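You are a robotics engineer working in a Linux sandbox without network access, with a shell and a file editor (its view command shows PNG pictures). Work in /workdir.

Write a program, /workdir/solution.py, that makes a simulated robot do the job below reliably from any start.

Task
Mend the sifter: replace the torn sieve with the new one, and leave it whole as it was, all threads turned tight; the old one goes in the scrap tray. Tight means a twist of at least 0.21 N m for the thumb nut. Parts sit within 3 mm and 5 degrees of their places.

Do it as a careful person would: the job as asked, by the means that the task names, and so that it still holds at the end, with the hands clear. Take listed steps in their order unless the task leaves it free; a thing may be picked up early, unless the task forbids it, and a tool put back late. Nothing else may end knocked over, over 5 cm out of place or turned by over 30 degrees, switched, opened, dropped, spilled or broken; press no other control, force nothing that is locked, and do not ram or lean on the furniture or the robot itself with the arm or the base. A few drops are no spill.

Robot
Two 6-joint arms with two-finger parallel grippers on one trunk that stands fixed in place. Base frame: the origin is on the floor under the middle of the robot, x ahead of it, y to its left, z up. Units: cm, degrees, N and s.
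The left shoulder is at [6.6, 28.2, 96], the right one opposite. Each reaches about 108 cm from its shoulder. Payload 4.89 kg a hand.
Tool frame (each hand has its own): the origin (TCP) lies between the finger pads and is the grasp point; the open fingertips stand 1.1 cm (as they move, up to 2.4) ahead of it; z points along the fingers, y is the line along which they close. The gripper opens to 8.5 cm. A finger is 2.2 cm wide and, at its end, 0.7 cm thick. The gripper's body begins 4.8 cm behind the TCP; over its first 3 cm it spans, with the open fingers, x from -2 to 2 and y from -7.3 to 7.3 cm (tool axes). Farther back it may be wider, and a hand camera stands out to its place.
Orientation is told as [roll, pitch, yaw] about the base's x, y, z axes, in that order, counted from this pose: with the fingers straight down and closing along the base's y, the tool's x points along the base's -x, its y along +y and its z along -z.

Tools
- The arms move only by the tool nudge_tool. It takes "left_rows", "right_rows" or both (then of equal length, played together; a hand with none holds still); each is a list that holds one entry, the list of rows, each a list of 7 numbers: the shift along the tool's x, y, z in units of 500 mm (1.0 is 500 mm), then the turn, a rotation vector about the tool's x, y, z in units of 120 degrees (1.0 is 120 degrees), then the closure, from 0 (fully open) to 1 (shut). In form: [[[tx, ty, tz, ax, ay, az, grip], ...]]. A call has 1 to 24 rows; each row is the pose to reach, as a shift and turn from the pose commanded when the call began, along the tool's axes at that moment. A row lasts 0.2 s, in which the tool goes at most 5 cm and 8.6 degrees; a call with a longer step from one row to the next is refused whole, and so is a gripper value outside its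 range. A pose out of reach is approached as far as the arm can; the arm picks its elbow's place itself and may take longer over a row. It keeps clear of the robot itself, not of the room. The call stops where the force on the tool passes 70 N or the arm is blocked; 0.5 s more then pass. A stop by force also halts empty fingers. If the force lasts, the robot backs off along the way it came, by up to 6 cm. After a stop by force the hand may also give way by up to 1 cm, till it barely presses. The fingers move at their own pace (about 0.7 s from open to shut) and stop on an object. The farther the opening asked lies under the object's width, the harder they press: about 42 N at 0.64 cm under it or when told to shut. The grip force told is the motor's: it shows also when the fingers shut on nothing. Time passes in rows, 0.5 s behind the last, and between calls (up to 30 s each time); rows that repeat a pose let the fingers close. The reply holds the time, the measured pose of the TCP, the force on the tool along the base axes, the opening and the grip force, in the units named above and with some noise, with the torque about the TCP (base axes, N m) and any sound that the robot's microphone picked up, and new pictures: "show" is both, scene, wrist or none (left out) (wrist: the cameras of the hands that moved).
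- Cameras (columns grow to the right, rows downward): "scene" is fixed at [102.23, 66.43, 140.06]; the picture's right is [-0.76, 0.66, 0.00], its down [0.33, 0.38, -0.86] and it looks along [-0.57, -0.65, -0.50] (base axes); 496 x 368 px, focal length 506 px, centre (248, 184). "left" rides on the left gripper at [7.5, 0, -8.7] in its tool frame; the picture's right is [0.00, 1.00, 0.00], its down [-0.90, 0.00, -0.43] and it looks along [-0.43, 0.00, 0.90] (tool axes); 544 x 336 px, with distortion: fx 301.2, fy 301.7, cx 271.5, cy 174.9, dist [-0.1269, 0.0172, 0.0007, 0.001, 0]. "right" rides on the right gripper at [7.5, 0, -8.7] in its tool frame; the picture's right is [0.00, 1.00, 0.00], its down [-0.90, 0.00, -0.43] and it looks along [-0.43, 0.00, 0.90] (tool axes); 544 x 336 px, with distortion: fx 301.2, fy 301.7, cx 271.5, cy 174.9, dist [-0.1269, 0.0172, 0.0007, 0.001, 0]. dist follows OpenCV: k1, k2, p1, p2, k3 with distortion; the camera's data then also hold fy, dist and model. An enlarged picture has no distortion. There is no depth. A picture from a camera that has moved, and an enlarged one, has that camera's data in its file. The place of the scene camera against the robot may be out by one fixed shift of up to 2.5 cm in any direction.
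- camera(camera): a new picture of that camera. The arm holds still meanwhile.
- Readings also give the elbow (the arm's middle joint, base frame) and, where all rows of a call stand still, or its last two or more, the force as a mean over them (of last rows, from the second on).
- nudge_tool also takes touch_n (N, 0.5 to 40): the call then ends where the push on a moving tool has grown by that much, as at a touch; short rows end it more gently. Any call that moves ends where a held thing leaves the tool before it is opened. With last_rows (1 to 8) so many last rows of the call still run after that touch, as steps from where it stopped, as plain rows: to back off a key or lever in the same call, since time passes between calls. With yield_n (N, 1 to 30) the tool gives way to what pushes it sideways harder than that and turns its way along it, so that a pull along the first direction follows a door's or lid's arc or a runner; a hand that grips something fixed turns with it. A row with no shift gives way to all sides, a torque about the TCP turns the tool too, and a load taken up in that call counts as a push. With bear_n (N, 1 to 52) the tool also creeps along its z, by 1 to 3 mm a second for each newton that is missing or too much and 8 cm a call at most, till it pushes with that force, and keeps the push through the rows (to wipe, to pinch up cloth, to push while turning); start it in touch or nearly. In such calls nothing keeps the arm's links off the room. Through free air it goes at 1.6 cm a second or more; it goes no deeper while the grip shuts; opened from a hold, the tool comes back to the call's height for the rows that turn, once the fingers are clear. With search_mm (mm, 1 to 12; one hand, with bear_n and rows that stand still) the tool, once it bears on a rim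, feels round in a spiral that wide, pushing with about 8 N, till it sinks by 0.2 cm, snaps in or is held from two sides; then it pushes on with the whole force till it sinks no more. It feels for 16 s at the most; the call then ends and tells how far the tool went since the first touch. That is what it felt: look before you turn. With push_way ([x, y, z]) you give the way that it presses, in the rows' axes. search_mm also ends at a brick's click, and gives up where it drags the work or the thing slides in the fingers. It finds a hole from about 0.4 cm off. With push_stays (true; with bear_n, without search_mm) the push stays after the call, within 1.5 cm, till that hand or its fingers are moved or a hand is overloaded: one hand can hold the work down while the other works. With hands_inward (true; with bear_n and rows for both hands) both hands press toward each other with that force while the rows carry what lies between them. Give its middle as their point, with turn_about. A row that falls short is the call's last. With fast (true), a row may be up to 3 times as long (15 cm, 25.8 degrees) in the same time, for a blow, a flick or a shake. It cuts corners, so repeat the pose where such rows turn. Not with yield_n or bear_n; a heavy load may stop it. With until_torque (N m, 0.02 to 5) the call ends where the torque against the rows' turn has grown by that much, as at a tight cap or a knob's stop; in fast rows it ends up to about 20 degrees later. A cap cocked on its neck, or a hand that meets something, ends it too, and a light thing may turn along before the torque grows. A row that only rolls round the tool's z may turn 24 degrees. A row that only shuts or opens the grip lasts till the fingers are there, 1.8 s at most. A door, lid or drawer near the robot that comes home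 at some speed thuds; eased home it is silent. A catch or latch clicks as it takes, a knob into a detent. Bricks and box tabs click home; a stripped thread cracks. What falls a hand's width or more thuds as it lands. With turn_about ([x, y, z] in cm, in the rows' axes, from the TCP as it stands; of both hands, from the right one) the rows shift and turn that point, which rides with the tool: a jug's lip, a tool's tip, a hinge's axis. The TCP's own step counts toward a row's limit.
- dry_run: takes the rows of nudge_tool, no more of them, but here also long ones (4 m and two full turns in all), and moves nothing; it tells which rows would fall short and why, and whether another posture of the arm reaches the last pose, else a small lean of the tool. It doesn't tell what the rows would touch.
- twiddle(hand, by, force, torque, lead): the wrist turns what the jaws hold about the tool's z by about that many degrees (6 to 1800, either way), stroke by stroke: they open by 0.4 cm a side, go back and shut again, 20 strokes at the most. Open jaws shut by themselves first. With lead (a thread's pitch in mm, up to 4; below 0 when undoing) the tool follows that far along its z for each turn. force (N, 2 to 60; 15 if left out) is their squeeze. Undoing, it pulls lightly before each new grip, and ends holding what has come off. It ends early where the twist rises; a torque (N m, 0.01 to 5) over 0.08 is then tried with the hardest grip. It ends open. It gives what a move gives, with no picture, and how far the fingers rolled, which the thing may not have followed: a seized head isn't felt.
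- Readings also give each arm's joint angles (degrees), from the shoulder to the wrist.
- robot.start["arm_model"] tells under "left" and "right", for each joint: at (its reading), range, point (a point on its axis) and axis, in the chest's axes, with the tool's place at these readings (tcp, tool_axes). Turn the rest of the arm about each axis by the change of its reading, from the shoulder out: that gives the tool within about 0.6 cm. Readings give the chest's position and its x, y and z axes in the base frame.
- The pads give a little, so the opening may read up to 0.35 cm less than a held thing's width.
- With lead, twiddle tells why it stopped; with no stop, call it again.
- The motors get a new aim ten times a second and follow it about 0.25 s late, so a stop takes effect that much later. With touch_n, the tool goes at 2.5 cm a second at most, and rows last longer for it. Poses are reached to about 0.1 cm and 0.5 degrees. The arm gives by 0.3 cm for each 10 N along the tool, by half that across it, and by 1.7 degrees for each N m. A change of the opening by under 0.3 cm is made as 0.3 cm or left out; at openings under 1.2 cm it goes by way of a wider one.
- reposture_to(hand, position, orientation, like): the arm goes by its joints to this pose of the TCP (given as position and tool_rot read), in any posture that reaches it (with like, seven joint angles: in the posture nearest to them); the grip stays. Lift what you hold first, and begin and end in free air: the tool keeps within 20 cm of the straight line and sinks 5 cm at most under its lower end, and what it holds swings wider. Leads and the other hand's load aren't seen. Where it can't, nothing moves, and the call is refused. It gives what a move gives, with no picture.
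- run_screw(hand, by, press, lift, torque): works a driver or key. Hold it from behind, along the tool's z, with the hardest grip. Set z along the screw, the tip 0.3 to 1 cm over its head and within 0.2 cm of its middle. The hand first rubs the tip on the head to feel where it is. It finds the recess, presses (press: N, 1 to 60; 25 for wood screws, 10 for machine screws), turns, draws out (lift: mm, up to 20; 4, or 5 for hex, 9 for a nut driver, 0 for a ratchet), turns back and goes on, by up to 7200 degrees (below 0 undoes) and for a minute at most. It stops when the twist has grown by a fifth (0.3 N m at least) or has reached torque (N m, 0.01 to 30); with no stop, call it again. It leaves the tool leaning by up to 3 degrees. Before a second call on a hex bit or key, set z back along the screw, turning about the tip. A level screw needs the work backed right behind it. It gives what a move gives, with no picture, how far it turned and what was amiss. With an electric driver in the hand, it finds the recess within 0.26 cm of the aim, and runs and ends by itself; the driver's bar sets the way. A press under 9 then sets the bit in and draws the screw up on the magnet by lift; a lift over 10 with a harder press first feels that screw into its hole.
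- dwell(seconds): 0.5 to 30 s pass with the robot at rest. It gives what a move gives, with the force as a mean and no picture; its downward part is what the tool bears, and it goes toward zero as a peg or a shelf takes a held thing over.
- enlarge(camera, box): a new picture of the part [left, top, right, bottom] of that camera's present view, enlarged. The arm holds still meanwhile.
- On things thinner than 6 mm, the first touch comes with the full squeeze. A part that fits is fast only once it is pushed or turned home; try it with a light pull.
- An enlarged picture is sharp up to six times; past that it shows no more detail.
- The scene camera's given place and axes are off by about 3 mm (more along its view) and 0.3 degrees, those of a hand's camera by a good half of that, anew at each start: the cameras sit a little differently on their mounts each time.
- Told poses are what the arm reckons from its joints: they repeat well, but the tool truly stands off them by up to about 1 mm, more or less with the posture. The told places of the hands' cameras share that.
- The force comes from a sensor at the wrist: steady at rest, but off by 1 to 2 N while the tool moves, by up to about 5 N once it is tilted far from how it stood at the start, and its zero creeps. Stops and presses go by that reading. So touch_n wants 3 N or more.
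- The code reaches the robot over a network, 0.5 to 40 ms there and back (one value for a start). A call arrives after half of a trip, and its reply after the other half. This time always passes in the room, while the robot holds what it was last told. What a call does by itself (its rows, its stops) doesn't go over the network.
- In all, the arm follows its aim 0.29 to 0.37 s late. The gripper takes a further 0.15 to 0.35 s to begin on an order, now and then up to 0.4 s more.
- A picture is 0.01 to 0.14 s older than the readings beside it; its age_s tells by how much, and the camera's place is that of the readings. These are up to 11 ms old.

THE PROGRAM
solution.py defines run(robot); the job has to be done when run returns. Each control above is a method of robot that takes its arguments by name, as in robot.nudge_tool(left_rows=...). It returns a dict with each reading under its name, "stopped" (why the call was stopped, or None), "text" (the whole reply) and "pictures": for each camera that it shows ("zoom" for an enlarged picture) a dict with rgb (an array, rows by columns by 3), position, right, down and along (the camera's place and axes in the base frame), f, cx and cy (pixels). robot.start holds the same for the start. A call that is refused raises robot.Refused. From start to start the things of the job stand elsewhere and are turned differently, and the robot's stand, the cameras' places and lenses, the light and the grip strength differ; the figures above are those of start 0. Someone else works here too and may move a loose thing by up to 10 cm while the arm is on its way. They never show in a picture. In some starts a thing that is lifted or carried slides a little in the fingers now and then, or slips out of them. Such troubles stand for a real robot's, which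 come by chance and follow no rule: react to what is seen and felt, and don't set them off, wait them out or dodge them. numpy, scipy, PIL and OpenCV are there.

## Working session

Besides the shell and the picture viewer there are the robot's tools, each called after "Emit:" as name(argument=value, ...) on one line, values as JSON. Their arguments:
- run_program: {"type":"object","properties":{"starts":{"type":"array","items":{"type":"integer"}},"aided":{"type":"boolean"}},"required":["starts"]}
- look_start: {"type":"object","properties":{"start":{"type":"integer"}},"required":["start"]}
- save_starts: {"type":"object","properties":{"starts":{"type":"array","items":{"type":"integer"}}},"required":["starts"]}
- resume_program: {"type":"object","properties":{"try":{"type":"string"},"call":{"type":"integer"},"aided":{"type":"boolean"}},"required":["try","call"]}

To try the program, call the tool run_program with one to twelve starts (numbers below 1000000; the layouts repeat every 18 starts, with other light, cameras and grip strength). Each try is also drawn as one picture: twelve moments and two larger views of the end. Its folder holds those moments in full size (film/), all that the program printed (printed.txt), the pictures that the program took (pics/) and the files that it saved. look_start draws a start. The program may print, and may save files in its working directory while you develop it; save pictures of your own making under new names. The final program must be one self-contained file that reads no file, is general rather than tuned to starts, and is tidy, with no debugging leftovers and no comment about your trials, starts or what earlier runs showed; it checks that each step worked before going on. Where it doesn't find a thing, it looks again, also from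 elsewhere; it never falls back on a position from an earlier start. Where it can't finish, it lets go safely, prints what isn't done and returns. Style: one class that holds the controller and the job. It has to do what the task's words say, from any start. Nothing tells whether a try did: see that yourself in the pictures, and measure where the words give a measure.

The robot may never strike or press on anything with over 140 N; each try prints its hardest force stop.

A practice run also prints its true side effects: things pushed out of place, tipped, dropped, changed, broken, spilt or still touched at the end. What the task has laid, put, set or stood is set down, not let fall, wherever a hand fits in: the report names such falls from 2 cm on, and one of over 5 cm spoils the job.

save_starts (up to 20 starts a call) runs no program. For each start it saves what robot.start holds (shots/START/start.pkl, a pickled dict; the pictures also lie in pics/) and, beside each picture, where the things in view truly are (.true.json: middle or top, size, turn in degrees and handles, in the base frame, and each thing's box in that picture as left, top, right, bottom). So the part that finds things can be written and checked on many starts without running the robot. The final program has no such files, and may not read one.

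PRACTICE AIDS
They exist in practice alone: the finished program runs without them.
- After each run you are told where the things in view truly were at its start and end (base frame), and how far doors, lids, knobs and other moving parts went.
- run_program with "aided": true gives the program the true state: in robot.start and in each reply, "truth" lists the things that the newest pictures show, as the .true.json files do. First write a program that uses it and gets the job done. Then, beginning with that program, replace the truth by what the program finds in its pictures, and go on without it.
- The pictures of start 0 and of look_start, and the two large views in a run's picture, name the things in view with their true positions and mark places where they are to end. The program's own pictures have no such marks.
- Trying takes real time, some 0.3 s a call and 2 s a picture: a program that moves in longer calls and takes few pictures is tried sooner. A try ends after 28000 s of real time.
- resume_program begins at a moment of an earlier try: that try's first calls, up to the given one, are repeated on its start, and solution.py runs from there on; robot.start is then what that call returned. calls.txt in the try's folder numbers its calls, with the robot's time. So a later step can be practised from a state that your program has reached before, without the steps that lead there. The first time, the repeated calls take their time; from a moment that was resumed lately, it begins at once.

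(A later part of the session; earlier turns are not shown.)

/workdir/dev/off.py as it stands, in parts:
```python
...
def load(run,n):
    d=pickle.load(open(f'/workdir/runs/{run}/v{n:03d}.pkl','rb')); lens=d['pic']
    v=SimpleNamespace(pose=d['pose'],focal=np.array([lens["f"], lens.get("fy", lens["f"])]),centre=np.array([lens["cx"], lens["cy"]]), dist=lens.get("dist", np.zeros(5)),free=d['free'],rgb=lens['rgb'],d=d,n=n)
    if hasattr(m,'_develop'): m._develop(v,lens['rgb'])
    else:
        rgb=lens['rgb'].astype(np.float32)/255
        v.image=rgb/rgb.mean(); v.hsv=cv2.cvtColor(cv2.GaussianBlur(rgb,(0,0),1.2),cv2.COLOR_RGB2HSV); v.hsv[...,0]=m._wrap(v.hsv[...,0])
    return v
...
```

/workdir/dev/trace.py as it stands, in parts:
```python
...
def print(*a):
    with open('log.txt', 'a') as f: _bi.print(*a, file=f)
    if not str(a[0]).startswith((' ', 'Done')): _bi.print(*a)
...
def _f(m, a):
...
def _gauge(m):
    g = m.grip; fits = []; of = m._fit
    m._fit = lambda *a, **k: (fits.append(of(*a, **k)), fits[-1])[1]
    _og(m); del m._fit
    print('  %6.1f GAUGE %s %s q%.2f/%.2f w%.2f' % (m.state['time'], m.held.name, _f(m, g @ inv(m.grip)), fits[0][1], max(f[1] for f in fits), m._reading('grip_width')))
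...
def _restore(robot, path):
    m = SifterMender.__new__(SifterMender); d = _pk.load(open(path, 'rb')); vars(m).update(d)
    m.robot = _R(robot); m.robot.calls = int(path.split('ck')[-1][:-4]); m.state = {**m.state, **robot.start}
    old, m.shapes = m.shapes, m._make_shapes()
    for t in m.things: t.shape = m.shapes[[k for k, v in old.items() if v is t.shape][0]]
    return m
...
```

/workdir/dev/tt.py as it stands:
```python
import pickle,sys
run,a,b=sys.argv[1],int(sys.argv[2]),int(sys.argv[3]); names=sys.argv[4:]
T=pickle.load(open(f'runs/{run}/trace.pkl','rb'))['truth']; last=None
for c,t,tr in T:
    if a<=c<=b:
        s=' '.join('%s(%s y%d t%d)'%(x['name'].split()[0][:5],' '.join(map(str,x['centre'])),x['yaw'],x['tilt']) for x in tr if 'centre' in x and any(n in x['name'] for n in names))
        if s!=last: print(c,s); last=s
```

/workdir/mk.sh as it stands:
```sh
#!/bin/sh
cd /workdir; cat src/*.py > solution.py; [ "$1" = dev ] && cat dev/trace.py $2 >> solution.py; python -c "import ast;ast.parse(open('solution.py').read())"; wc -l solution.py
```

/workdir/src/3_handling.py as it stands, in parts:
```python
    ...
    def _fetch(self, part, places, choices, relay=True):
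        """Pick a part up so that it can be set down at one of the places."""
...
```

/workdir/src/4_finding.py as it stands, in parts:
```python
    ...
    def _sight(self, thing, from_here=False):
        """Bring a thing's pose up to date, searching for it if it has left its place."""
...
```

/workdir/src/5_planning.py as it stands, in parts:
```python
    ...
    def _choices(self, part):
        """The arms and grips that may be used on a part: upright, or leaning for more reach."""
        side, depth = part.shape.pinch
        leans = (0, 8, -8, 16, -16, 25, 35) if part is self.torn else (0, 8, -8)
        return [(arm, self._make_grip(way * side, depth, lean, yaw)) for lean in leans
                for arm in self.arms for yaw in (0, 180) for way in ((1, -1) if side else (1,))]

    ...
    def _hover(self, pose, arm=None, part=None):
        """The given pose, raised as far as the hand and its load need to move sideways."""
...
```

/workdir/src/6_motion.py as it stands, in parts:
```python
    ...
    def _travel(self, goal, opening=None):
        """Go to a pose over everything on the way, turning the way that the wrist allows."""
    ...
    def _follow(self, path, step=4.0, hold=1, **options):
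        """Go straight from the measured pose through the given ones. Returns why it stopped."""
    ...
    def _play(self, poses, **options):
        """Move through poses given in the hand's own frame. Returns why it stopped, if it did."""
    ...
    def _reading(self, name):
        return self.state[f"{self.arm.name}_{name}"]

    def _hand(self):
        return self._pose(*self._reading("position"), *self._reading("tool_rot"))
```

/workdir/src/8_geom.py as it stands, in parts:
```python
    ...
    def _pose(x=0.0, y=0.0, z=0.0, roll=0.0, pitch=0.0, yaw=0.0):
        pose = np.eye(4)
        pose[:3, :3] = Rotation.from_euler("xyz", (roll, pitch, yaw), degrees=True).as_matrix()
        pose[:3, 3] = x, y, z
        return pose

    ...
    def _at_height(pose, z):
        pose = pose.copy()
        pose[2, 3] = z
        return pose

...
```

```bash
cd /workdir; awk '/CK 576/{f=1} f' runs/016_start125/log.txt | sed 's/0\.0 0\.0 //g; s/ -> None//; s/ thumb//' | cut -c1-190 | sed -n 1,75p; python dev/tt.py 016_start125 590 660 stand nut | cut -c1-150 | head -40
```

```text
  CK 576 screw the second nut tight
  1058.1 c579 detect(view129 nut <61.98 10.08 77.60|120.0> 1.50) -> ((<62.00 10.08 77.60|120.0>,1.00)) 
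  1065.7 c581 lower(<62.13 9.86 78.78|0.0 -8.0 120.0>) -> 0.01 <62.13 9.85 78.79|0.1 -7.6 120.2> F[-1.1, 0.2, -0.1] T-0.01 w4.59/0
  1067.4 c582 close_on(second nut 2.60) <62.14 9.83 78.79|0.4 -7.9 119.7> F[-1.0, 0.7, 0.0] T0.01 w2.92/18
  1073.0 c585 lift() <62.11 9.84 91.48|0.4 -7.9 119.7> F[-1.4, 0.3, -1.6] T-0.02 w2.92/18
  1078.7 c588 detect(view130 rod in bar <85.03 -3.44 96.00|-60.8> 1.50) -> ((<84.76 -3.73 96.00|-60.8>,0.94)) 
  1081.8 GAUGE second nut <-0.10 -0.06 0.17|0.1 -0.1 -0.0> q0.98/0.98 w2.92
  1087.2 c594 lower(<84.71 -3.89 98.49|-0.1 -7.9 97.3> 0.80 1.20) -> 0.20 <84.84 -3.92 98.69|-0.2 -7.5 97.2> F[0.2, 0.7, 0.7] T0.0 w2.92/18
  1087.2 c594 set_down(<84.76 -3.73 97.48|97.3>) -> 0.20 <84.84 -3.92 98.69|-0.2 -7.5 97.2> F[0.2, 0.7, 0.7] T0.0 w2.92/18
  1091.7 c595 turn(second nut <-0.15 0.07 1.01|-0.1 -7.9 0.0> -150.00 14) -> False <84.71 -3.32 98.61|-0.2 -7.9 -52.7> F[-0.9, 4.3, -1.9] T0.07 w2.92/17
  1094.8 c597 is_caught(-1.19) -> True <84.74 -3.34 98.61|-0.3 -7.8 -52.8> F[-3.0, 3.4, -6.3] T0.02 w2.92/17
  1097.8 c599 turn(second nut <-0.25 0.00 1.18|0.0 -8.0 0.0> -0.00) -> False <84.74 -3.34 98.61|-0.2 -7.8 -52.8> F[-2.1, 1.0, -0.7] T0.02 w4.25/0
  1097.8 c600 detect(view132 nut <84.76 -3.73 97.42|97.3> 0.70) -> ((<85.04 -3.81 97.42|97.3>,0.97)) 
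  1102.4 c601 turn(second nut <-0.25 0.00 1.18|0.0 -8.0 0.0> 150.11) -> False <84.99 -3.99 98.91|0.0 -7.7 97.6> F[-1.9, -0.1, -1.0] T-0.03 w4.25/0
  1102.4 c602 detect(view133 nut <84.76 -3.73 97.42|97.3> 0.70) -> ((<85.06 -3.80 97.42|97.3>,1.00)) 
  1102.4 c602 set_stand(<81.42 3.46 0.00|-60.8>) 
  1105.3 c604 close_on(second nut 2.60) <85.04 -4.02 98.61|0.3 -8.4 97.1> F[-0.6, 0.6, 0.0] T0.03 w2.92/18
  1105.3 c604 regrip(second nut right[-53,97] 97.31 2.60) <85.04 -4.02 98.61|0.3 -8.4 97.1> F[-0.6, 0.6, 0.0] T0.03 w2.92/18
  1109.8 c605 turn(second nut <-0.25 0.00 1.18|0.0 -8.0 0.0> -150.00 23) -> False <84.82 -3.46 98.55|0.1 -7.7 -52.8> F[-5.8, 3.3, -1.1] T0.05 w2.92/17
  1113.1 c607 turn(second nut <-0.25 0.00 1.18|0.0 -8.0 0.0> 0.00) -> False <84.81 -3.47 98.55|0.1 -7.7 -52.9> F[-1.8, 1.0, -1.1] T0.03 w4.25/0
  1113.1 c608 detect(view134 nut <85.05 -3.81 97.37|0.0> 0.70) -> ((<85.07 -3.85 97.37|0.0>,0.97)) 
  1117.7 c609 turn(second nut <-0.25 0.00 1.18|0.0 -8.0 0.0> 150.21) -> False <85.01 -4.01 98.58|0.1 -8.0 97.4> F[-1.2, 0.1, -1.1] T-0.01 w4.25/0
  1117.7 c610 detect(view135 nut <85.05 -3.81 97.37|0.0> 0.70) -> ((<85.09 -3.86 97.37|0.0>,1.00)) 
  1117.7 c610 set_stand(<81.45 3.41 0.00|-60.8>) 
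  1120.4 c612 close_on(second nut 2.60) <85.13 -4.11 98.51|0.2 -7.9 97.3> F[-1.0, 0.7, -1.0] T-0.03 w2.89/17
  1120.4 c612 regrip(second nut right[-53,97] 97.31 2.60) <85.13 -4.11 98.51|0.2 -7.9 97.3> F[-1.0, 0.7, -1.0] T-0.03 w2.89/17
  1126.1 c613 turn(second nut <-0.25 0.00 1.18|0.0 -8.0 0.0> -150.00 23) -> False <84.93 -3.57 98.46|0.0 -7.6 -52.5> F[-1.9, 4.8, -1.4] T0.07 w2.89/18
  1129.6 c615 turn(second nut <-0.25 0.00 1.18|0.0 -8.0 0.0> 0.00) -> False <84.93 -3.57 98.46|0.0 -7.6 -52.5> F[-1.6, 0.5, -1.3] T0.03 w4.25/0
  1129.6 c616 detect(view136 nut <85.09 -3.86 97.32|0.0> 0.70) -> ((<85.25 -4.03 97.32|0.0>,0.99)) 
  1134.2 c617 turn(second nut <-0.25 0.00 1.18|0.0 -8.0 0.0> 149.81) -> False <85.14 -4.11 98.50|0.0 -8.1 97.2> F[-1.1, 1.7, -0.9] T0.01 w4.25/0
  1134.2 c618 detect(view137 nut <85.09 -3.86 97.32|0.0> 0.70) -> ((<85.22 -4.01 97.32|0.0>,1.00)) 
  1134.2 c618 set_stand(<81.60 3.25 0.00|-60.8>) 
  1137.5 c620 close_on(second nut 2.60) <85.28 -4.27 98.50|0.1 -8.1 97.1> F[-1.1, 1.2, -0.7] T-0.01 w2.89/17
  1137.5 c620 regrip(second nut right[-53,97] 97.31 2.60) <85.28 -4.27 98.50|0.1 -8.1 97.1> F[-1.1, 1.2, -0.7] T-0.01 w2.89/17
  1142.4 c621 turn(second nut <-0.25 0.00 1.18|0.0 -8.0 0.0> -150.00 23) -> False <85.08 -3.77 98.46|-0.1 -7.8 -52.8> F[0.3, 4.1, -0.7] T0.07 w2.89/17
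  1144.9 c623 turn(second nut <-0.25 0.00 1.18|0.0 -8.0 0.0> -0.00) -> False <85.06 -3.84 98.37|-0.1 -7.8 -52.8> F[-1.3, 1.4, -0.9] T0.02 w4.25/0
  1144.9 c624 detect(view138 nut <85.23 -4.02 97.27|0.0> 0.70) -> ((<85.40 -4.16 97.27|0.0>,0.99)) 
  1149.5 c625 turn(second nut <-0.25 0.00 1.18|0.0 -8.0 0.0> 150.11) -> False <85.27 -4.30 98.43|0.0 -7.9 97.2> F[-1.5, 0.7, -1.0] T-0.02 w4.25/0
  1149.5 c626 detect(view139 nut <85.23 -4.02 97.27|0.0> 0.70) -> ((<85.41 -4.16 97.27|0.0>,1.00)) 
  1149.5 c626 set_stand(<81.77 3.11 0.00|-60.8>) 
  1152.4 c628 close_on(second nut 2.60) <85.43 -4.33 98.41|0.1 -7.9 97.3> F[-2.1, 1.0, -0.4] T-0.03 w2.89/17
  1152.4 c628 regrip(second nut right[-53,97] 97.31 2.60) <85.43 -4.33 98.41|0.1 -7.9 97.3> F[-2.1, 1.0, -0.4] T-0.03 w2.89/17
  1158.6 c629 turn(second nut <-0.25 0.00 1.18|0.0 -8.0 0.0> -150.00 23) -> False <85.18 -3.85 98.36|0.0 -7.7 -52.5> F[0.1, 3.8, -1.7] T0.06 w2.89/18
  1161.6 c631 turn(second nut <-0.25 0.00 1.18|0.0 -8.0 0.0> 0.00) -> False <85.20 -3.83 98.35|0.0 -7.7 -52.7> F[-1.2, 1.2, -1.2] T0.01 w4.25/0
  1161.6 c632 detect(view140 nut <85.40 -4.16 97.21|0.0> 0.70) -> ((<85.45 -4.20 97.21|0.0>,0.97)) 
  1166.2 c633 turn(second nut <-0.25 0.00 1.18|0.0 -8.0 0.0> 150.01) -> False <85.44 -4.36 98.33|0.2 -8.3 97.4> F[-1.1, 0.1, -1.7] T-0.01 w4.25/0
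  1166.2 c634 detect(view141 nut <85.40 -4.16 97.21|0.0> 0.70) -> ((<85.46 -4.24 97.21|0.0>,1.00)) 
  1166.2 c634 set_stand(<81.82 3.05 0.00|-60.8>) 
  1169.2 c636 close_on(second nut 2.60) <85.46 -4.48 98.39|-0.0 -7.7 97.4> F[-0.6, 0.7, -0.7] T0.0 w2.89/18
  1169.2 c636 regrip(second nut right[-53,97] 97.31 2.60) <85.46 -4.48 98.39|-0.0 -7.7 97.4> F[-0.6, 0.7, -0.7] T0.0 w2.89/18
  1173.7 c637 turn(second nut <-0.25 0.00 1.18|0.0 -8.0 0.0> -150.00 23) -> False <85.28 -3.95 98.33|0.0 -7.9 -52.5> F[-1.3, 5.6, -0.9] T0.07 w2.89/17
  1176.1 c639 turn(second nut <-0.25 0.00 1.18|0.0 -8.0 0.0> 0.00) -> False <85.26 -4.04 98.36|0.0 -7.9 -52.5> F[-1.0, 1.6, -1.2] T0.01 w4.25/0
  1176.1 c640 detect(view142 nut <85.46 -4.22 97.16|0.0> 0.70) -> ((<85.61 -4.41 97.16|0.0>,0.97)) 
  1180.7 c641 turn(second nut <-0.25 0.00 1.18|0.0 -8.0 0.0> 149.81) -> False <85.50 -4.43 98.39|-0.4 -7.9 97.1> F[-1.2, 0.9, -1.1] T0.01 w4.25/0
  1180.7 c642 detect(view143 nut <85.46 -4.22 97.16|0.0> 0.70) -> ((<85.66 -4.39 97.16|0.0>,1.00)) 
  1180.7 c642 set_stand(<82.00 2.88 0.00|-60.8>) 
  1183.6 c644 close_on(second nut 2.60) <85.64 -4.70 98.35|0.1 -8.1 97.2> F[-1.2, 1.0, -1.5] T0.01 w2.89/17
  1183.6 c644 regrip(second nut right[-53,97] 97.31 2.60) <85.64 -4.70 98.35|0.1 -8.1 97.2> F[-1.2, 1.0, -1.5] T0.01 w2.89/17
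  1188.1 c645 turn(second nut <-0.25 0.00 1.18|0.0 -8.0 0.0> -150.00 23) -> False <85.44 -4.08 98.31|-0.3 -7.6 -52.7> F[-4.9, 3.3, -1.3] T0.07 w2.89/17
  1190.8 c647 turn(second nut <-0.25 0.00 1.18|0.0 -8.0 0.0> 0.00) -> False <85.44 -4.08 98.30|-0.3 -7.7 -52.8> F[-1.7, 0.4, -1.6] T0.04 w4.25/0
  1190.8 c648 detect(view144 nut <85.63 -4.39 97.11|0.0> 0.70) -> ((<85.73 -4.55 97.11|0.0>,0.97)) 
  1195.4 c649 turn(second nut <-0.25 0.00 1.18|0.0 -8.0 0.0> 150.11) -> False <85.64 -4.65 98.27|0.1 -7.8 97.4> F[-1.2, 1.1, -0.7] T-0.01 w4.25/0
  1195.4 c650 detect(view145 nut <85.63 -4.39 97.11|0.0> 0.70) -> ((<85.74 -4.46 97.11|0.0>,1.00)) 
  1195.4 c650 set_stand(<82.09 2.77 0.00|-60.8>) 
  1198.5 c652 close_on(second nut 2.60) <85.74 -4.75 98.31|0.1 -8.1 97.3> F[-1.0, 1.0, -1.2] T-0.02 w2.89/18
  1198.5 c652 regrip(second nut right[-53,97] 97.31 2.60) <85.74 -4.75 98.31|0.1 -8.1 97.3> F[-1.0, 1.0, -1.2] T-0.02 w2.89/18
  1203.8 c653 turn(second nut <-0.25 0.00 1.18|0.0 -8.0 0.0> -150.00 23) -> False <85.53 -4.18 98.24|-0.0 -7.7 -52.6> F[-1.7, 4.6, -0.8] T0.06 w2.89/18
  1206.2 c655 turn(second nut <-0.25 0.00 1.18|0.0 -8.0 0.0> -0.00) -> False <85.59 -4.31 98.24|-0.1 -7.7 -52.6> F[-2.0, 1.5, -1.9] T0.01 w4.25/0
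  1206.2 c656 detect(view146 nut <85.72 -4.50 97.06|0.0> 0.70) -> ((<85.80 -4.58 97.06|0.0>,0.99)) 
  1210.9 c657 turn(second nut <-0.25 0.00 1.18|0.0 -8.0 0.0> 149.91) -> False <85.75 -4.75 98.25|0.1 -8.0 97.3> F[-1.6, 0.7, -0.6] T-0.02 w4.25/0
  1210.9 c658 detect(view147 nut <85.72 -4.50 97.06|0.0> 0.70) -> ((<85.78 -4.48 97.06|0.0>,1.00)) 
  1210.9 c658 set_stand(<82.14 2.74 0.00|-60.8>) 
  1214.0 c660 close_on(second nut 2.60) <85.82 -4.77 98.23|0.2 -7.9 97.2> F[-2.0, 1.2, -1.7] T0.0 w2.89/17
  1214.0 c660 regrip(second nut right[-53,97] 97.31 2.60) <85.82 -4.77 98.23|0.2 -7.9 97.2> F[-2.0, 1.2, -1.7] T0.0 w2.89/17
  1218.9 c661 turn(second nut <-0.25 0.00 1.18|0.0 -8.0 0.0> -150.00 23) -> False <85.59 -4.25 98.18|0.0 -7.8 -52.7> F[-0.8, 4.8, -1.4] T0.05 w2.89/18
590 sifte(80.9 3.5 86.0 y-62 t0) thumb(77.2 10.6 96.0 y59 t0) thumb(84.7 -3.5 98.5 y23 t1)
592 sifte(80.9 3.5 86.0 y-62 t0) thumb(77.2 10.6 96.0 y59 t0) thumb(84.6 -3.5 98.5 y23 t0)
593 sifte(80.9 3.5 86.0 y-62 t0) thumb(77.2 10.6 96.0 y59 t0) thumb(84.6 -3.5 97.3 y23 t1)
594 sifte(81.0 3.5 86.0 y-62 t0) thumb(77.2 10.6 96.0 y60 t0) thumb(84.8 -3.5 96.7 y23 t0)
595 sifte(81.3 3.5 86.0 y-63 t0) thumb(77.7 10.6 96.0 y58 t0) thumb(85.0 -3.7 96.6 y-127 t0)
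596 sifte(81.4 3.4 86.0 y-63 t0) thumb(77.7 10.6 96.0 y58 t0) thumb(85.0 -3.7 96.6 y-127 t0)
597 sifte(81.4 3.5 86.0 y-63 t0) thumb(77.8 10.6 96.0 y58 t0) thumb(85.0 -3.7 96.6 y-127 t0)
598 sifte(81.4 3.5 86.0 y-63 t0) thumb(77.8 10.6 95.9 y58 t0) thumb(85.0 -3.7 96.6 y-127 t0)
605 sifte(81.4 3.4 86.0 y-63 t0) thumb(77.7 10.6 96.0 y58 t0) thumb(85.0 -3.7 96.6 y83 t0)
606 sifte(81.4 3.4 86.0 y-63 t0) thumb(77.7 10.6 95.9 y58 t0) thumb(85.0 -3.7 96.6 y83 t0)
612 sifte(81.4 3.4 86.0 y-63 t0) thumb(77.7 10.5 95.9 y59 t0) thumb(85.0 -3.7 96.6 y83 t0)
613 sifte(81.3 3.1 86.0 y-61 t0) thumb(77.4 10.1 96.0 y60 t0) thumb(85.2 -3.9 96.5 y-67 t0)
614 sifte(81.3 3.1 86.0 y-61 t0) thumb(77.4 10.1 95.9 y60 t0) thumb(85.2 -3.9 96.5 y-67 t0)
621 sifte(81.4 2.9 86.0 y-60 t0) thumb(77.4 9.8 96.0 y61 t0) thumb(85.3 -4.1 96.5 y143 t0)
622 sifte(81.4 2.9 86.0 y-60 t0) thumb(77.4 9.8 95.9 y61 t0) thumb(85.3 -4.1 96.5 y142 t0)
628 sifte(81.4 2.9 86.0 y-60 t0) thumb(77.4 9.8 95.9 y61 t0) thumb(85.4 -4.0 96.5 y142 t0)
629 sifte(81.4 2.9 86.0 y-60 t0) thumb(77.4 9.8 96.0 y61 t0) thumb(85.3 -4.1 96.4 y-7 t0)
630 sifte(81.4 2.9 86.0 y-60 t0) thumb(77.4 9.8 95.9 y61 t0) thumb(85.4 -4.1 96.4 y-8 t0)
636 sifte(81.4 2.9 86.0 y-60 t0) thumb(77.4 9.8 95.9 y61 t0) thumb(85.4 -4.0 96.4 y-8 t0)
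637 sifte(81.4 2.6 86.0 y-59 t0) thumb(77.3 9.4 96.0 y63 t0) thumb(85.5 -4.3 96.4 y-157 t0)
638 sifte(81.4 2.6 86.0 y-59 t0) thumb(77.3 9.4 95.9 y63 t0) thumb(85.6 -4.3 96.4 y-158 t0)
645 sifte(81.4 2.3 86.0 y-57 t0) thumb(77.1 9.1 96.0 y64 t0) thumb(85.7 -4.4 96.3 y52 t0)
646 sifte(81.4 2.3 86.0 y-57 t0) thumb(77.1 9.1 95.9 y64 t0) thumb(85.7 -4.4 96.3 y52 t0)
653 sifte(81.3 2.2 86.0 y-57 t0) thumb(77.0 8.9 95.9 y65 t0) thumb(85.7 -4.5 96.3 y-98 t0)
660 sifte(81.4 2.2 86.0 y-57 t0) thumb(77.0 8.9 95.9 y65 t0) thumb(85.7 -4.4 96.3 y-98 t0)
```

```bash
cd /workdir; for r in 016_start115 016_start125; do awk '/put on the new sieve/&&/CK/{f=1} /CK.*put on the clamp/{f=0} f' runs/$r/log.txt | grep "CK\|GAUGE\|lower\|set_down\|confirm\|NOTE" | sed 's/0\.0 0\.0 //g; s/ -> None//' | cut -c1-170; done; python dev/tt.py 016_start125 415 465 sieve lid stand| cut -c1-250
```

```text
  CK 303 put on the new sieve
   543.1 c309 lower(<61.29 30.58 80.45|0.0>) -> 0.00 <61.29 30.64 80.45|-0.1> F[0.6, -0.2, 1.4] T0.01 w2.48/0
   557.7 GAUGE new sieve <0.04 0.11 -0.05|0.3 0.4 -0.0> q0.87/0.87 w0.40
   568.9 c321 lower(<76.07 13.61 88.67|-0.3 -0.4 79.0> 1.50 1.20) -> 0.07 <76.07 13.63 88.74|-0.3 -0.7 79.3> F[2.5, 0.6, 0.3] T0.08 w0.40/29
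   568.9 c321 set_down(<80.74 12.75 88.10|79.0> 0.70) -> 0.07 <76.07 13.63 88.74|-0.3 -0.7 79.3> F[2.5, 0.6, 0.3] T0.08 w0.40/29
   573.5 c325 confirm(new sieve <80.74 12.75 88.10|79.0> 0.30) 
  CK 325 put on the upper sieve
   580.9 c329 lower(<82.17 44.15 80.45|100.0>) -> -0.02 <82.13 44.10 80.43|0.2 0.1 100.2> F[0.2, -0.5, 0.8] T0.02 w2.48/0
   595.5 GAUGE upper sieve <0.03 0.08 -0.08|0.5 0.3 -0.0> q0.84/0.84 w0.40
   605.3 c341 lower(<76.05 13.66 91.89|-0.5 -0.3 79.0> 1.50 1.20) -> 0.05 <76.13 13.68 91.94|-0.4 -0.2 78.7> F[0.6, -0.3, 1.0] T0.02 w0.40/30
   605.3 c341 set_down(<80.75 12.79 91.30|79.0> 0.70) -> 0.05 <76.13 13.68 91.94|-0.4 -0.2 78.7> F[0.6, -0.3, 1.0] T0.02 w0.40/30
   609.5 c345 confirm(upper sieve <80.75 12.79 91.30|79.0> 0.30) 
  CK 345 put on the lid
   617.5 c349 lower(<89.02 58.94 80.00|120.0>) -> 0.01 <89.05 58.94 80.01|0.2 -0.3 120.0> F[0.4, -0.5, 1.0] T0.02 w4.79/0
   633.7 GAUGE lid <-0.06 0.03 -0.12|-0.1 0.2 0.0> q0.89/0.89 w2.99
   642.2 c361 lower(<80.88 12.84 94.82|0.1 -0.2 79.0> 1.50 1.20) -> 0.11 <80.89 12.76 94.93|79.1> F[0.1, -0.4, 1.0] T0.03 w2.99/19
   642.2 c361 set_down(<80.83 12.78 93.70|79.0> 0.70) -> 0.11 <80.89 12.76 94.93|79.1> F[0.1, -0.4, 1.0] T0.03 w2.99/19
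   646.9 c365 confirm(lid <80.83 12.78 93.70|79.0> 0.30) 
  CK 401 put on the new sieve
   742.8 c406 lower(<82.74 19.85 80.45|0.0>) -> 0.06 <82.74 19.84 80.51|0.2 0.0 0.0> F[-0.7, 0.3, 0.4] T0.04 w2.48/0
   763.4 GAUGE new sieve <-0.02 -0.04 -0.75|-0.3 -0.3 -0.0> q0.43/0.99 w0.41
   775.1 c420 lower(<76.74 0.94 89.37|0.3 0.3 -61.0> 1.50 1.20) -> 0.01 <76.76 0.93 89.38|0.5 0.2 -61.3> F[-1.1, 0.1, -0.1] T0.02 w0.41/34
   775.1 c420 set_down(<80.93 3.30 88.10|-61.0> 0.70) -> 0.01 <76.76 0.93 89.38|0.5 0.2 -61.3> F[-1.1, 0.1, -0.1] T0.02 w0.41/34
   779.8 c424 confirm(new sieve <80.93 3.30 88.10|-61.0> 0.30) 
  CK 424 put on the upper sieve
   787.4 c428 lower(<83.87 40.23 80.45|-40.0>) -> -0.02 <83.83 40.26 80.43|0.3 -0.1 -40.0> F[-0.9, 0.0, 0.5] T0.01 w2.48/0
   803.1 GAUGE upper sieve <0.03 -0.01 -0.56|-0.3 0.2 0.0> q0.49/0.84 w0.41
   813.6 c440 lower(<76.73 0.94 92.38|0.3 -0.2 -61.0> 1.50 1.20) -> 0.07 <76.70 0.94 92.45|0.2 -0.5 -60.9> F[-0.9, 0.2, 0.6] T0.04 w0.41/33
   813.6 c440 set_down(<80.98 3.26 91.30|-61.0> 0.70) -> 0.07 <76.70 0.94 92.45|0.2 -0.5 -60.9> F[-0.9, 0.2, 0.6] T0.04 w0.41/33
   817.9 c444 confirm(upper sieve <80.98 3.26 91.30|-61.0> 0.30) 
  CK 444 put on the lid
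   825.5 c448 lower(<91.86 33.02 80.00|-40.0>) -> 0.03 <91.84 33.00 80.03|0.1 -0.2 -39.9> F[-1.1, 0.2, 0.1] T0.03 w4.79/0
   841.9 GAUGE lid <0.10 0.10 -0.25|-0.2 -0.6 -0.0> q0.95/0.95 w2.99
   850.7 c460 lower(<80.92 3.25 94.95|0.2 0.6 -61.0> 1.50 1.20) -> -0.08 <80.93 3.23 94.87|0.2 0.1 -61.4> F[-0.9, 0.2, 0.6] T0.02 w2.99/18
   850.7 c460 set_down(<81.06 3.23 93.70|-61.0> 0.70) -> -0.08 <80.93 3.23 94.87|0.2 0.1 -61.4> F[-0.9, 0.2, 0.6] T0.02 w2.99/18
   854.8 c464 confirm(lid <81.06 3.23 93.70|-61.0> 0.30) 
415 sifte(81.0 3.3 86.0 y-61 t0) sieve(80.9 3.3 79.7 y-61 t0) blue(80.9 3.3 82.9 y-61 t0) new(85.2 12.0 99.7 y5 t0) red(87.0 43.9 77.9 y-40 t0) sieve(91.8 33.0 77.5 y-40 t0) torn(100.8 -12.4 78.3 y-5 t0)
416 sifte(81.0 3.3 86.0 y-61 t0) sieve(80.9 3.3 79.7 y-61 t0) blue(80.9 3.3 82.9 y-61 t0) new(80.8 3.3 99.0 y-54 t1) red(87.0 43.9 77.9 y-40 t0) sieve(91.8 33.0 77.5 y-40 t0) torn(100.8 -12.4 78.3 y-5 t0)
418 sifte(81.0 3.3 86.0 y-61 t0) sieve(80.9 3.3 79.7 y-61 t0) blue(80.9 3.3 82.9 y-61 t0) new(80.9 3.3 99.0 y-54 t0) red(87.0 43.9 77.9 y-40 t0) sieve(91.8 33.0 77.5 y-40 t0) torn(100.8 -12.4 78.3 y-5 t0)
419 sifte(81.0 3.3 86.0 y-61 t0) sieve(80.9 3.3 79.7 y-61 t0) blue(80.9 3.3 82.9 y-61 t0) new(80.8 3.3 87.7 y-54 t0) red(87.0 43.9 77.9 y-40 t0) sieve(91.8 33.0 77.5 y-40 t0) torn(100.8 -12.4 78.3 y-5 t0)
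420 sifte(81.0 3.3 86.0 y-61 t0) sieve(80.9 3.3 79.7 y-61 t0) blue(80.9 3.3 82.9 y-61 t0) new(80.9 3.3 86.2 y-54 t1) red(87.0 43.9 77.9 y-40 t0) sieve(91.8 33.0 77.5 y-40 t0) torn(100.8 -12.4 78.3 y-5 t0)
425 sifte(81.0 3.3 86.0 y-61 t0) sieve(80.9 3.3 79.7 y-61 t0) blue(80.9 3.3 82.9 y-61 t0) new(80.9 3.3 86.2 y-54 t1) red(87.0 43.9 77.9 y-40 t0) sieve(91.8 33.0 77.5 y-40 t0) torn(100.8 -12.4 78.3 y-5 t0) bambo(98.6 64.7 81.4 y37 t0)
429 sifte(81.0 3.3 86.0 y-61 t0) sieve(80.9 3.3 79.7 y-61 t0) blue(80.9 3.3 82.9 y-61 t0) new(80.9 3.3 86.2 y-54 t1) red(86.9 43.9 78.0 y-40 t0) sieve(91.8 33.0 77.5 y-40 t0) torn(100.8 -12.4 78.3 y-5 t0) bambo(98.6 64.7 81.4 y37 t0)
430 sifte(81.0 3.3 86.0 y-61 t0) sieve(80.9 3.3 79.7 y-61 t0) blue(80.9 3.3 82.9 y-61 t0) new(80.9 3.3 86.2 y-54 t1) red(87.0 43.9 80.9 y-40 t0) sieve(91.8 33.0 77.5 y-40 t0) torn(100.8 -12.4 78.3 y-5 t0) bambo(98.6 64.7 81.4 y37 t0)
431 sifte(81.0 3.3 86.0 y-61 t0) sieve(80.9 3.3 79.7 y-61 t0) blue(80.9 3.3 82.9 y-61 t0) new(80.9 3.3 86.2 y-54 t1) red(87.0 43.9 83.0 y-40 t0) sieve(91.8 33.0 77.5 y-40 t0) torn(100.8 -12.4 78.3 y-5 t0) bambo(98.6 64.7 81.4 y37 t0)
433 sifte(81.0 3.3 86.0 y-61 t0) sieve(80.9 3.3 79.7 y-61 t0) blue(80.9 3.3 82.9 y-61 t0) new(80.9 3.3 86.2 y-54 t1) red(81.1 3.4 99.2 y-60 t1) sieve(91.8 33.0 77.5 y-40 t0) torn(100.8 -12.4 78.3 y-5 t0)
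434 sifte(81.0 3.3 86.0 y-61 t0) sieve(80.9 3.3 79.7 y-61 t0) blue(80.9 3.3 82.9 y-61 t0) new(80.9 3.3 86.2 y-54 t1) red(87.6 14.2 99.1 y-30 t1) sieve(91.8 33.0 77.5 y-40 t0) torn(100.8 -12.4 78.3 y-5 t0)
436 sifte(81.0 3.3 86.0 y-61 t0) sieve(80.9 3.3 79.7 y-61 t0) blue(80.9 3.3 82.9 y-61 t0) new(80.9 3.3 86.2 y-54 t1) red(81.0 3.2 99.1 y-60 t0) sieve(91.8 33.0 77.5 y-40 t0) torn(100.8 -12.4 78.3 y-5 t0)
438 sifte(81.0 3.3 86.0 y-61 t0) sieve(80.9 3.3 79.7 y-61 t0) blue(80.9 3.3 82.9 y-61 t0) new(80.9 3.3 86.2 y-54 t1) red(80.9 3.2 99.2 y-60 t0) sieve(91.8 33.0 77.5 y-40 t0) torn(100.8 -12.4 78.3 y-5 t0)
439 sifte(81.0 3.3 86.0 y-61 t0) sieve(80.9 3.3 79.7 y-61 t0) blue(80.9 3.3 82.9 y-61 t0) new(80.9 3.3 86.2 y-54 t1) red(80.9 3.2 90.9 y-60 t0) sieve(91.8 33.0 77.5 y-40 t0) torn(100.8 -12.4 78.3 y-5 t0)
440 sifte(81.0 3.3 86.0 y-61 t0) sieve(80.9 3.3 79.7 y-61 t0) blue(80.9 3.3 82.9 y-61 t0) new(80.9 3.3 86.2 y-54 t1) red(80.9 3.2 89.5 y-60 t1) sieve(91.8 33.0 77.5 y-40 t0) torn(100.8 -12.4 78.3 y-5 t0)
441 sifte(81.0 3.3 86.0 y-61 t0) sieve(80.9 3.3 79.7 y-61 t0) blue(80.9 3.3 82.9 y-61 t0) new(80.9 3.3 86.2 y-54 t1) red(80.9 3.2 89.5 y-60 t0) sieve(91.8 33.0 77.5 y-40 t0) torn(100.8 -12.4 78.3 y-5 t0)
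445 sifte(81.0 3.3 86.0 y-61 t0) sieve(80.9 3.3 79.7 y-61 t0) blue(80.9 3.3 82.9 y-61 t0) new(80.9 3.3 86.2 y-54 t1) red(80.9 3.2 89.5 y-60 t0) sieve(91.8 33.0 77.5 y-40 t0) torn(100.8 -12.4 78.3 y-5 t0) bambo(98.6 64.7 81.4 y37 t0)
450 sifte(81.0 3.3 86.0 y-61 t0) sieve(80.9 3.3 79.7 y-61 t0) blue(80.9 3.3 82.9 y-61 t0) new(80.9 3.3 86.2 y-54 t1) red(80.9 3.2 89.5 y-60 t0) sieve(91.8 33.0 80.5 y-40 t0) torn(100.8 -12.4 78.3 y-5 t0) bambo(98.6 64.7 81.4 y37 t0)
451 sifte(81.0 3.3 86.0 y-61 t0) sieve(80.9 3.3 79.7 y-61 t0) blue(80.9 3.3 82.9 y-61 t0) new(80.9 3.3 86.2 y-54 t1) red(80.9 3.2 89.5 y-60 t0) sieve(91.8 33.0 82.5 y-40 t0) torn(100.8 -12.4 78.3 y-5 t0) bambo(98.6 64.7 81.4 y37 t0)
453 sifte(81.0 3.3 86.0 y-61 t0) sieve(80.9 3.3 79.7 y-61 t0) blue(80.9 3.3 82.9 y-61 t0) new(80.9 3.3 86.2 y-54 t1) red(80.9 3.2 89.5 y-60 t0) sieve(81.0 3.4 99.1 y-61 t0) torn(100.8 -12.4 78.3 y-5 t0)
454 sifte(81.0 3.3 86.0 y-61 t0) sieve(80.9 3.3 79.7 y-61 t0) blue(80.9 3.3 82.9 y-61 t0) new(80.9 3.3 86.2 y-54 t1) red(80.9 3.2 89.5 y-60 t0) sieve(71.5 -6.6 99.1 y-61 t0) torn(100.8 -12.4 78.3 y-5 t0)
456 sifte(81.0 3.3 86.0 y-61 t0) sieve(80.9 3.3 79.7 y-61 t0) blue(80.9 3.3 82.9 y-61 t0) new(80.9 3.3 86.2 y-54 t1) red(80.9 3.2 89.5 y-60 t0) sieve(81.1 3.2 99.1 y-61 t0) torn(100.8 -12.4 78.3 y-5 t0)
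458 sifte(81.0 3.3 86.0 y-61 t0) sieve(80.9 3.3 79.7 y-61 t0) blue(80.9 3.3 82.9 y-61 t0) new(80.9 3.3 86.2 y-54 t1) red(80.9 3.2 89.5 y-60 t0) sieve(80.9 3.3 99.2 y-61 t1) torn(100.8 -12.4 78.3 y-5 t0)
459 sifte(81.0 3.3 86.0 y-61 t0) sieve(80.9 3.3 79.7 y-61 t0) blue(80.9 3.3 82.9 y-61 t0) new(80.9 3.3 86.2 y-54 t1) red(80.9 3.2 89.5 y-60 t0) sieve(81.0 3.3 94.0 y-61 t1) torn(100.8 -12.4 78.3 y-5 t0)
460 sifte(81.0 3.3 86.0 y-61 t0) sieve(80.9 3.3 79.7 y-61 t0) blue(80.9 3.3 82.9 y-61 t0) new(80.9 3.3 86.2 y-54 t1) red(80.9 3.2 89.5 y-60 t0) sieve(80.9 3.2 92.4 y-62 t0) torn(100.8 -12.4 78.3 y-5 t0)
461 sifte(81.0 3.3 86.0 y-61 t0) sieve(80.9 3.3 79.7 y-61 t0) blue(80.9 3.3 82.9 y-61 t0) new(80.9 3.3 86.2 y-54 t1) red(80.9 3.2 89.5 y-60 t0) sieve(80.9 3.3 92.4 y-62 t0) torn(100.8 -12.4 78.3 y-5 t0)
465 sifte(81.0 3.3 86.0 y-61 t0) sieve(80.9 3.3 79.7 y-61 t0) blue(80.9 3.3 82.9 y-61 t0) new(80.9 3.3 86.2 y-54 t1) red(80.9 3.2 89.5 y-60 t0) sieve(80.9 3.3 92.4 y-62 t0) torn(100.8 -12.4 78.3 y-5 t0) bambo(98.6 64.7 81.4 y37 t0)
```

```bash
cd /workdir; python - <<'E'
import pickle
T=pickle.load(open('runs/016_start125/trace.pkl','rb'))['truth']
for c,t,tr in T:
    if c==423:
        for x in tr: print({k:v for k,v in x.items() if k not in('box',)})
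E
```

```text
{'name': 'sifter stand', 'centre': [81.0, 3.3, 86.0], 'size': [20.0, 13.0, 20.0], 'yaw': -61.0, 'tilt': 0, 'foot_top_z': [76.0, 96.0]}
{'name': 'sieve pan', 'centre': [80.9, 3.3, 79.7], 'size': [10.0, 10.0, 3.9], 'yaw': -61.0, 'tilt': 0, 'foot_top_z': [77.8, 81.7]}
{'name': 'blue sieve', 'centre': [80.9, 3.3, 82.9], 'size': [10.0, 10.0, 3.9], 'yaw': -61.0, 'tilt': 0, 'foot_top_z': [81.0, 84.9]}
{'name': 'new sieve', 'centre': [80.9, 3.3, 86.2], 'size': [10.0, 10.0, 3.9], 'yaw': -54.0, 'tilt': 1, 'foot_top_z': [84.2, 88.3]}
{'name': 'red sieve', 'centre': [87.0, 43.9, 77.9], 'size': [10.0, 10.0, 3.9], 'yaw': -40.0, 'tilt': 0, 'foot_top_z': [76.0, 79.9]}
{'name': 'sieve lid', 'centre': [91.8, 33.0, 77.5], 'size': [10.1, 10.1, 3.0], 'yaw': -40.0, 'tilt': 0, 'foot_top_z': [76.0, 79.0]}
{'name': 'clamp bar', 'centre': [71.0, 34.0, 76.7], 'size': [19.0, 2.6, 1.4], 'yaw': 15.0, 'tilt': 0, 'foot_top_z': [76.0, 77.4]}
{'name': 'thumb nut', 'centre': [71.9, 21.0, 76.8], 'size': [3.0, 3.0, 1.6], 'yaw': 43.0, 'tilt': 0, 'foot_top_z': [76.0, 77.6]}
{'name': 'thumb nut', 'centre': [61.9, 10.2, 76.8], 'size': [3.0, 3.0, 1.6], 'yaw': 47.0, 'tilt': 0, 'foot_top_z': [76.0, 77.6]}
{'name': 'torn sieve', 'centre': [100.8, -12.4, 78.3], 'size': [10.0, 10.0, 3.9], 'yaw': -5.0, 'tilt': 0, 'foot_top_z': [76.4, 80.3]}
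{'name': 'scrap tray', 'top': [101.1, -12.0, 76.4], 'size': [14.0, 14.0], 'yaw': -45.0}
{'name': 'scrap tray', 'centre': [101.1, -12.0, 77.5], 'size': [15.0, 15.0, 3.0], 'yaw': -45.0, 'tilt': 0, 'foot_top_z': [76.0, 79.0]}
```

```bash
cd /workdir; python - <<'E'
import pickle,glob
for d in sorted(glob.glob('runs/01[2-6]*')):
    try: T=pickle.load(open(d+'/trace.pkl','rb'))['truth']
    except Exception as e: continue
    def S(tr): return ' '.join('%s[%s y%d t%d]'%(x['name'][:9],x['foot_top_z'],x['yaw'],x['tilt']) for x in tr if 'centre' in x and any(n in x['name'] for n in('sieve','nut','bar')) and x['foot_top_z'][1]>84)
    print(d, T[-1][0]); print('   ',S(T[0][2])) if d.endswith('125') else 0; print('   ',S(T[-1][2]))
E
```

```text
runs/013_start100 2
    blue siev[[81.0, 84.9] y-4 t0] red sieve[[87.4, 91.3] y-4 t0] sieve lid[[90.7, 93.7] y-4 t0] clamp bar[[93.7, 95.1] y-4 t0] thumb nut[[95.1, 96.7] y-4 t0] thumb nut[[95.1, 96.7] y-4 t0] torn siev[[84.2, 88.1] y-4 t0]
runs/013_start103 2
    blue siev[[81.0, 84.9] y-80 t0] red sieve[[87.4, 91.3] y-80 t0] sieve lid[[90.7, 93.7] y-80 t0] clamp bar[[93.7, 95.1] y-80 t0] thumb nut[[95.1, 96.7] y-80 t0] thumb nut[[95.1, 96.7] y-80 t0] torn siev[[84.2, 88.1] y-80 t0]
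runs/014_start100 1142
    blue siev[[81.0, 84.9] y-6 t0] new sieve[[84.2, 88.1] y-129 t0] red sieve[[87.4, 91.3] y-7 t0] sieve lid[[90.7, 93.7] y-7 t0] clamp bar[[93.7, 95.1] y-6 t0] thumb nut[[95.1, 96.7] y90 t0] thumb nut[[95.1, 96.7] y81 t0]
runs/014_start103 797
    blue siev[[81.0, 84.9] y-81 t0] new sieve[[84.2, 88.1] y-5 t0] red sieve[[87.4, 91.3] y-82 t0] sieve lid[[90.7, 93.7] y-81 t0] clamp bar[[93.7, 95.1] y-81 t0] thumb nut[[95.1, 96.7] y-171 t0] thumb nut[[95.1, 96.7] y-91 t0]
runs/015_start109 511
    blue siev[[81.0, 84.9] y-121 t0] new sieve[[84.2, 88.1] y-135 t0] red sieve[[87.4, 91.3] y-122 t0] sieve lid[[90.7, 93.7] y-119 t0] clamp bar[[93.7, 95.1] y-122 t0]
runs/015_start115 1609
    blue siev[[81.0, 84.9] y-106 t0] new sieve[[84.2, 88.1] y72 t0] red sieve[[87.4, 91.3] y-106 t0] sieve lid[[90.7, 93.7] y-103 t0] clamp bar[[93.7, 95.1] y-105 t0] thumb nut[[95.1, 96.7] y161 t0] thumb nut[[95.1, 96.7] y-86 t0]
runs/015_start119 668
    blue siev[[81.0, 84.9] y-48 t0] new sieve[[84.2, 88.1] y-19 t0] red sieve[[87.4, 91.3] y-47 t0] sieve lid[[90.7, 93.7] y-48 t0] clamp bar[[93.7, 95.1] y-47 t0] thumb nut[[95.1, 96.7] y27 t0] thumb nut[[95.1, 96.7] y29 t0]
runs/015_start125 1461
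    blue siev[[81.0, 84.9] y-51 t0] red sieve[[87.4, 91.3] y-51 t0] sieve lid[[90.7, 93.7] y-51 t0] clamp bar[[93.7, 95.1] y-51 t0] thumb nut[[95.1, 96.7] y-51 t0] thumb nut[[95.1, 96.7] y-51 t0] torn siev[[84.2, 88.1] y-51 t0]
    blue siev[[81.0, 84.9] y-79 t0] new sieve[[84.2, 88.1] y-76 t0] red sieve[[87.4, 91.3] y-78 t0] sieve lid[[90.7, 93.7] y-80 t0] clamp bar[[93.7, 95.1] y-80 t0] thumb nut[[95.1, 96.7] y-156 t0] thumb nut[[95.1, 96.7] y98 t0]
runs/016_start115 565
    blue siev[[81.0, 84.9] y-102 t0] new sieve[[84.2, 88.2] y74 t1] red sieve[[87.4, 91.4] y-103 t1] sieve lid[[90.7, 93.8] y-98 t1] clamp bar[[93.7, 95.2] y-102 t0] thumb nut[[95.2, 96.8] y16 t0] thumb nut[[95.1, 96.7] y3 t0]
runs/016_start125 721
    blue siev[[81.0, 84.9] y-51 t0] red sieve[[87.4, 91.3] y-51 t0] sieve lid[[90.7, 93.7] y-51 t0] clamp bar[[93.7, 95.1] y-51 t0] thumb nut[[95.1, 96.7] y-51 t0] thumb nut[[95.1, 96.7] y-51 t0] torn siev[[84.2, 88.1] y-51 t0]
    blue siev[[81.0, 84.9] y-53 t0] new sieve[[84.2, 88.2] y-47 t1] red sieve[[87.4, 91.4] y-50 t1] sieve lid[[90.7, 93.8] y-52 t1] clamp bar[[93.7, 95.2] y-53 t0] thumb nut[[95.1, 96.7] y69 t0] thumb nut[[95.1, 96.8] y66 t0]
```

```bash
cd /workdir; cat > dev/x_nest.py <<'E'

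def run(robot):
    m = _restore(robot, '/workdir/runs/016_start125/ck401.pkl')
    try:
        part = m.new
        m._fetch(part, [m.stand @ part.seat], m._choices(part))
        m._travel(m._hover(m.stand @ part.seat @ m.grip))
        m._sight(m.lower)
        place = m._at_height(m.lower.pose, part.seat[2, 3])
        m._travel(m._hover(place @ m.grip)); m._gauge()
        def info(tag, goal, T0):
            m._play([np.eye(4)] * 3)
            h = m._hand(); R = h[:3, :3]
            tr = [x for x in _TR['truth'][-1][2] if x['name'] in ('new sieve', 'blue sieve')]
            print('  X', tag, 'hand', np.round((inv(goal) @ h)[:3, 3], 2), 'F', np.round(R.T @ (np.array(m._reading('mean force')) - T0[0]), 1), 'T', np.round(R.T @ (np.array(m._reading('ft_torque')) - T0[1]), 2), 'w', m._reading('grip_width'), [(x['centre'], x['tilt'], x['foot_top_z']) for x in tr])
        print('  X grip', _f(m, m.grip))
        for dx, dy in ((0, 0), (0, .12), (0, -.12), (.12, 0), (-.12, 0), (0, .24), (0, -.24), (.24, 0), (-.24, 0), (0, .4), (0, -.4), (.4, 0), (-.4, 0)):
            goal0 = place @ m.grip; goal = goal0 @ m._pose(dx, dy)
            m._follow([m._pose(z=1.3) @ goal], 2.0, hold=3)
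            T0 = np.array(m._reading('mean force')), np.array(m._reading('ft_torque'))
            m._follow([m._pose(z=-0.6) @ goal], 0.1, hold=0, touch_n=3)
            info((dx, dy), goal0, T0)
            m._follow([m._pose(z=1.3) @ m._hand()], 1.0)
            m._travel(m._hover(goal0)); m._gauge()
            m._sight(m.lower); place = m._at_height(m.lower.pose, part.seat[2, 3]); m._travel(m._hover(place @ m.grip))
    except Exception: print(_tb.format_exc())
    _pk.dump(_TR, open('trace.pkl', 'wb'))
E
./mk.sh dev dev/x_nest.py; sed -n 400,403p runs/016_start125/calls.txt | cut -c1-200
```

```text
1258 solution.py
400 724.7 s nudge_tool
401 724.8 s enlarge
402 729.6 s nudge_tool
403 733.6 s nudge_tool
```

Emit:
resume_program(try="016_start125", call=401, aided=true)

```text
start 125: the program ran to its end; ended at 977 s after 146 calls; force stops 0; side effects: sieve medium is still touched; picture: runs/017_start125/film.png
truly, at the start (base frame, cm): sifter stand middle [79.7, 4.4, 86.0], turned -51.0 degrees; sieve pan middle [79.7, 4.4, 79.7], turned -51.0 degrees; blue sieve middle [79.7, 4.4, 82.9], turned -51.0 degrees; new sieve middle [82.7, 24.7, 77.9], turned 7.0 degrees; red sieve middle [79.7, 4.4, 89.3], turned -51.0 degrees; sieve lid middle [79.7, 4.4, 92.2], turned -51.0 degrees; clamp bar middle [79.7, 4.4, 94.4], turned -51.0 degrees; thumb nut middle [74.6, 10.6, 95.9], turned -51.0 degrees; thumb nut middle [84.7, -1.8, 95.9], turned -51.0 degrees; torn sieve middle [79.7, 4.4, 86.1], turned -51.0 degrees; scrap tray top [101.1, -12.0, 76.4], turned -45.0 degrees
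truly, at the end (base frame, cm): sifter stand middle [81.0, 3.3, 86.0], turned -61.0 degrees; sieve pan middle [81.0, 3.4, 79.7], turned -61.0 degrees; blue sieve middle [81.0, 3.4, 82.9], turned -61.0 degrees; new sieve middle [81.0, 3.4, 98.3], turned -54.0 degrees; red sieve middle [87.0, 43.9, 77.9], turned -40.0 degrees; sieve lid middle [91.8, 33.0, 77.5], turned -40.0 degrees; clamp bar middle [71.0, 34.0, 76.7], turned 15.0 degrees; thumb nut middle [71.9, 21.0, 76.8], turned 43.0 degrees; thumb nut middle [61.9, 10.2, 76.8], turned 47.0 degrees; torn sieve middle [100.8, -12.4, 78.3], turned -5.0 degrees; scrap tray top [101.1, -12.0, 76.4], turned -45.0 degrees; scrap tray middle [101.1, -12.0, 77.5], turned -45.0 degrees
```

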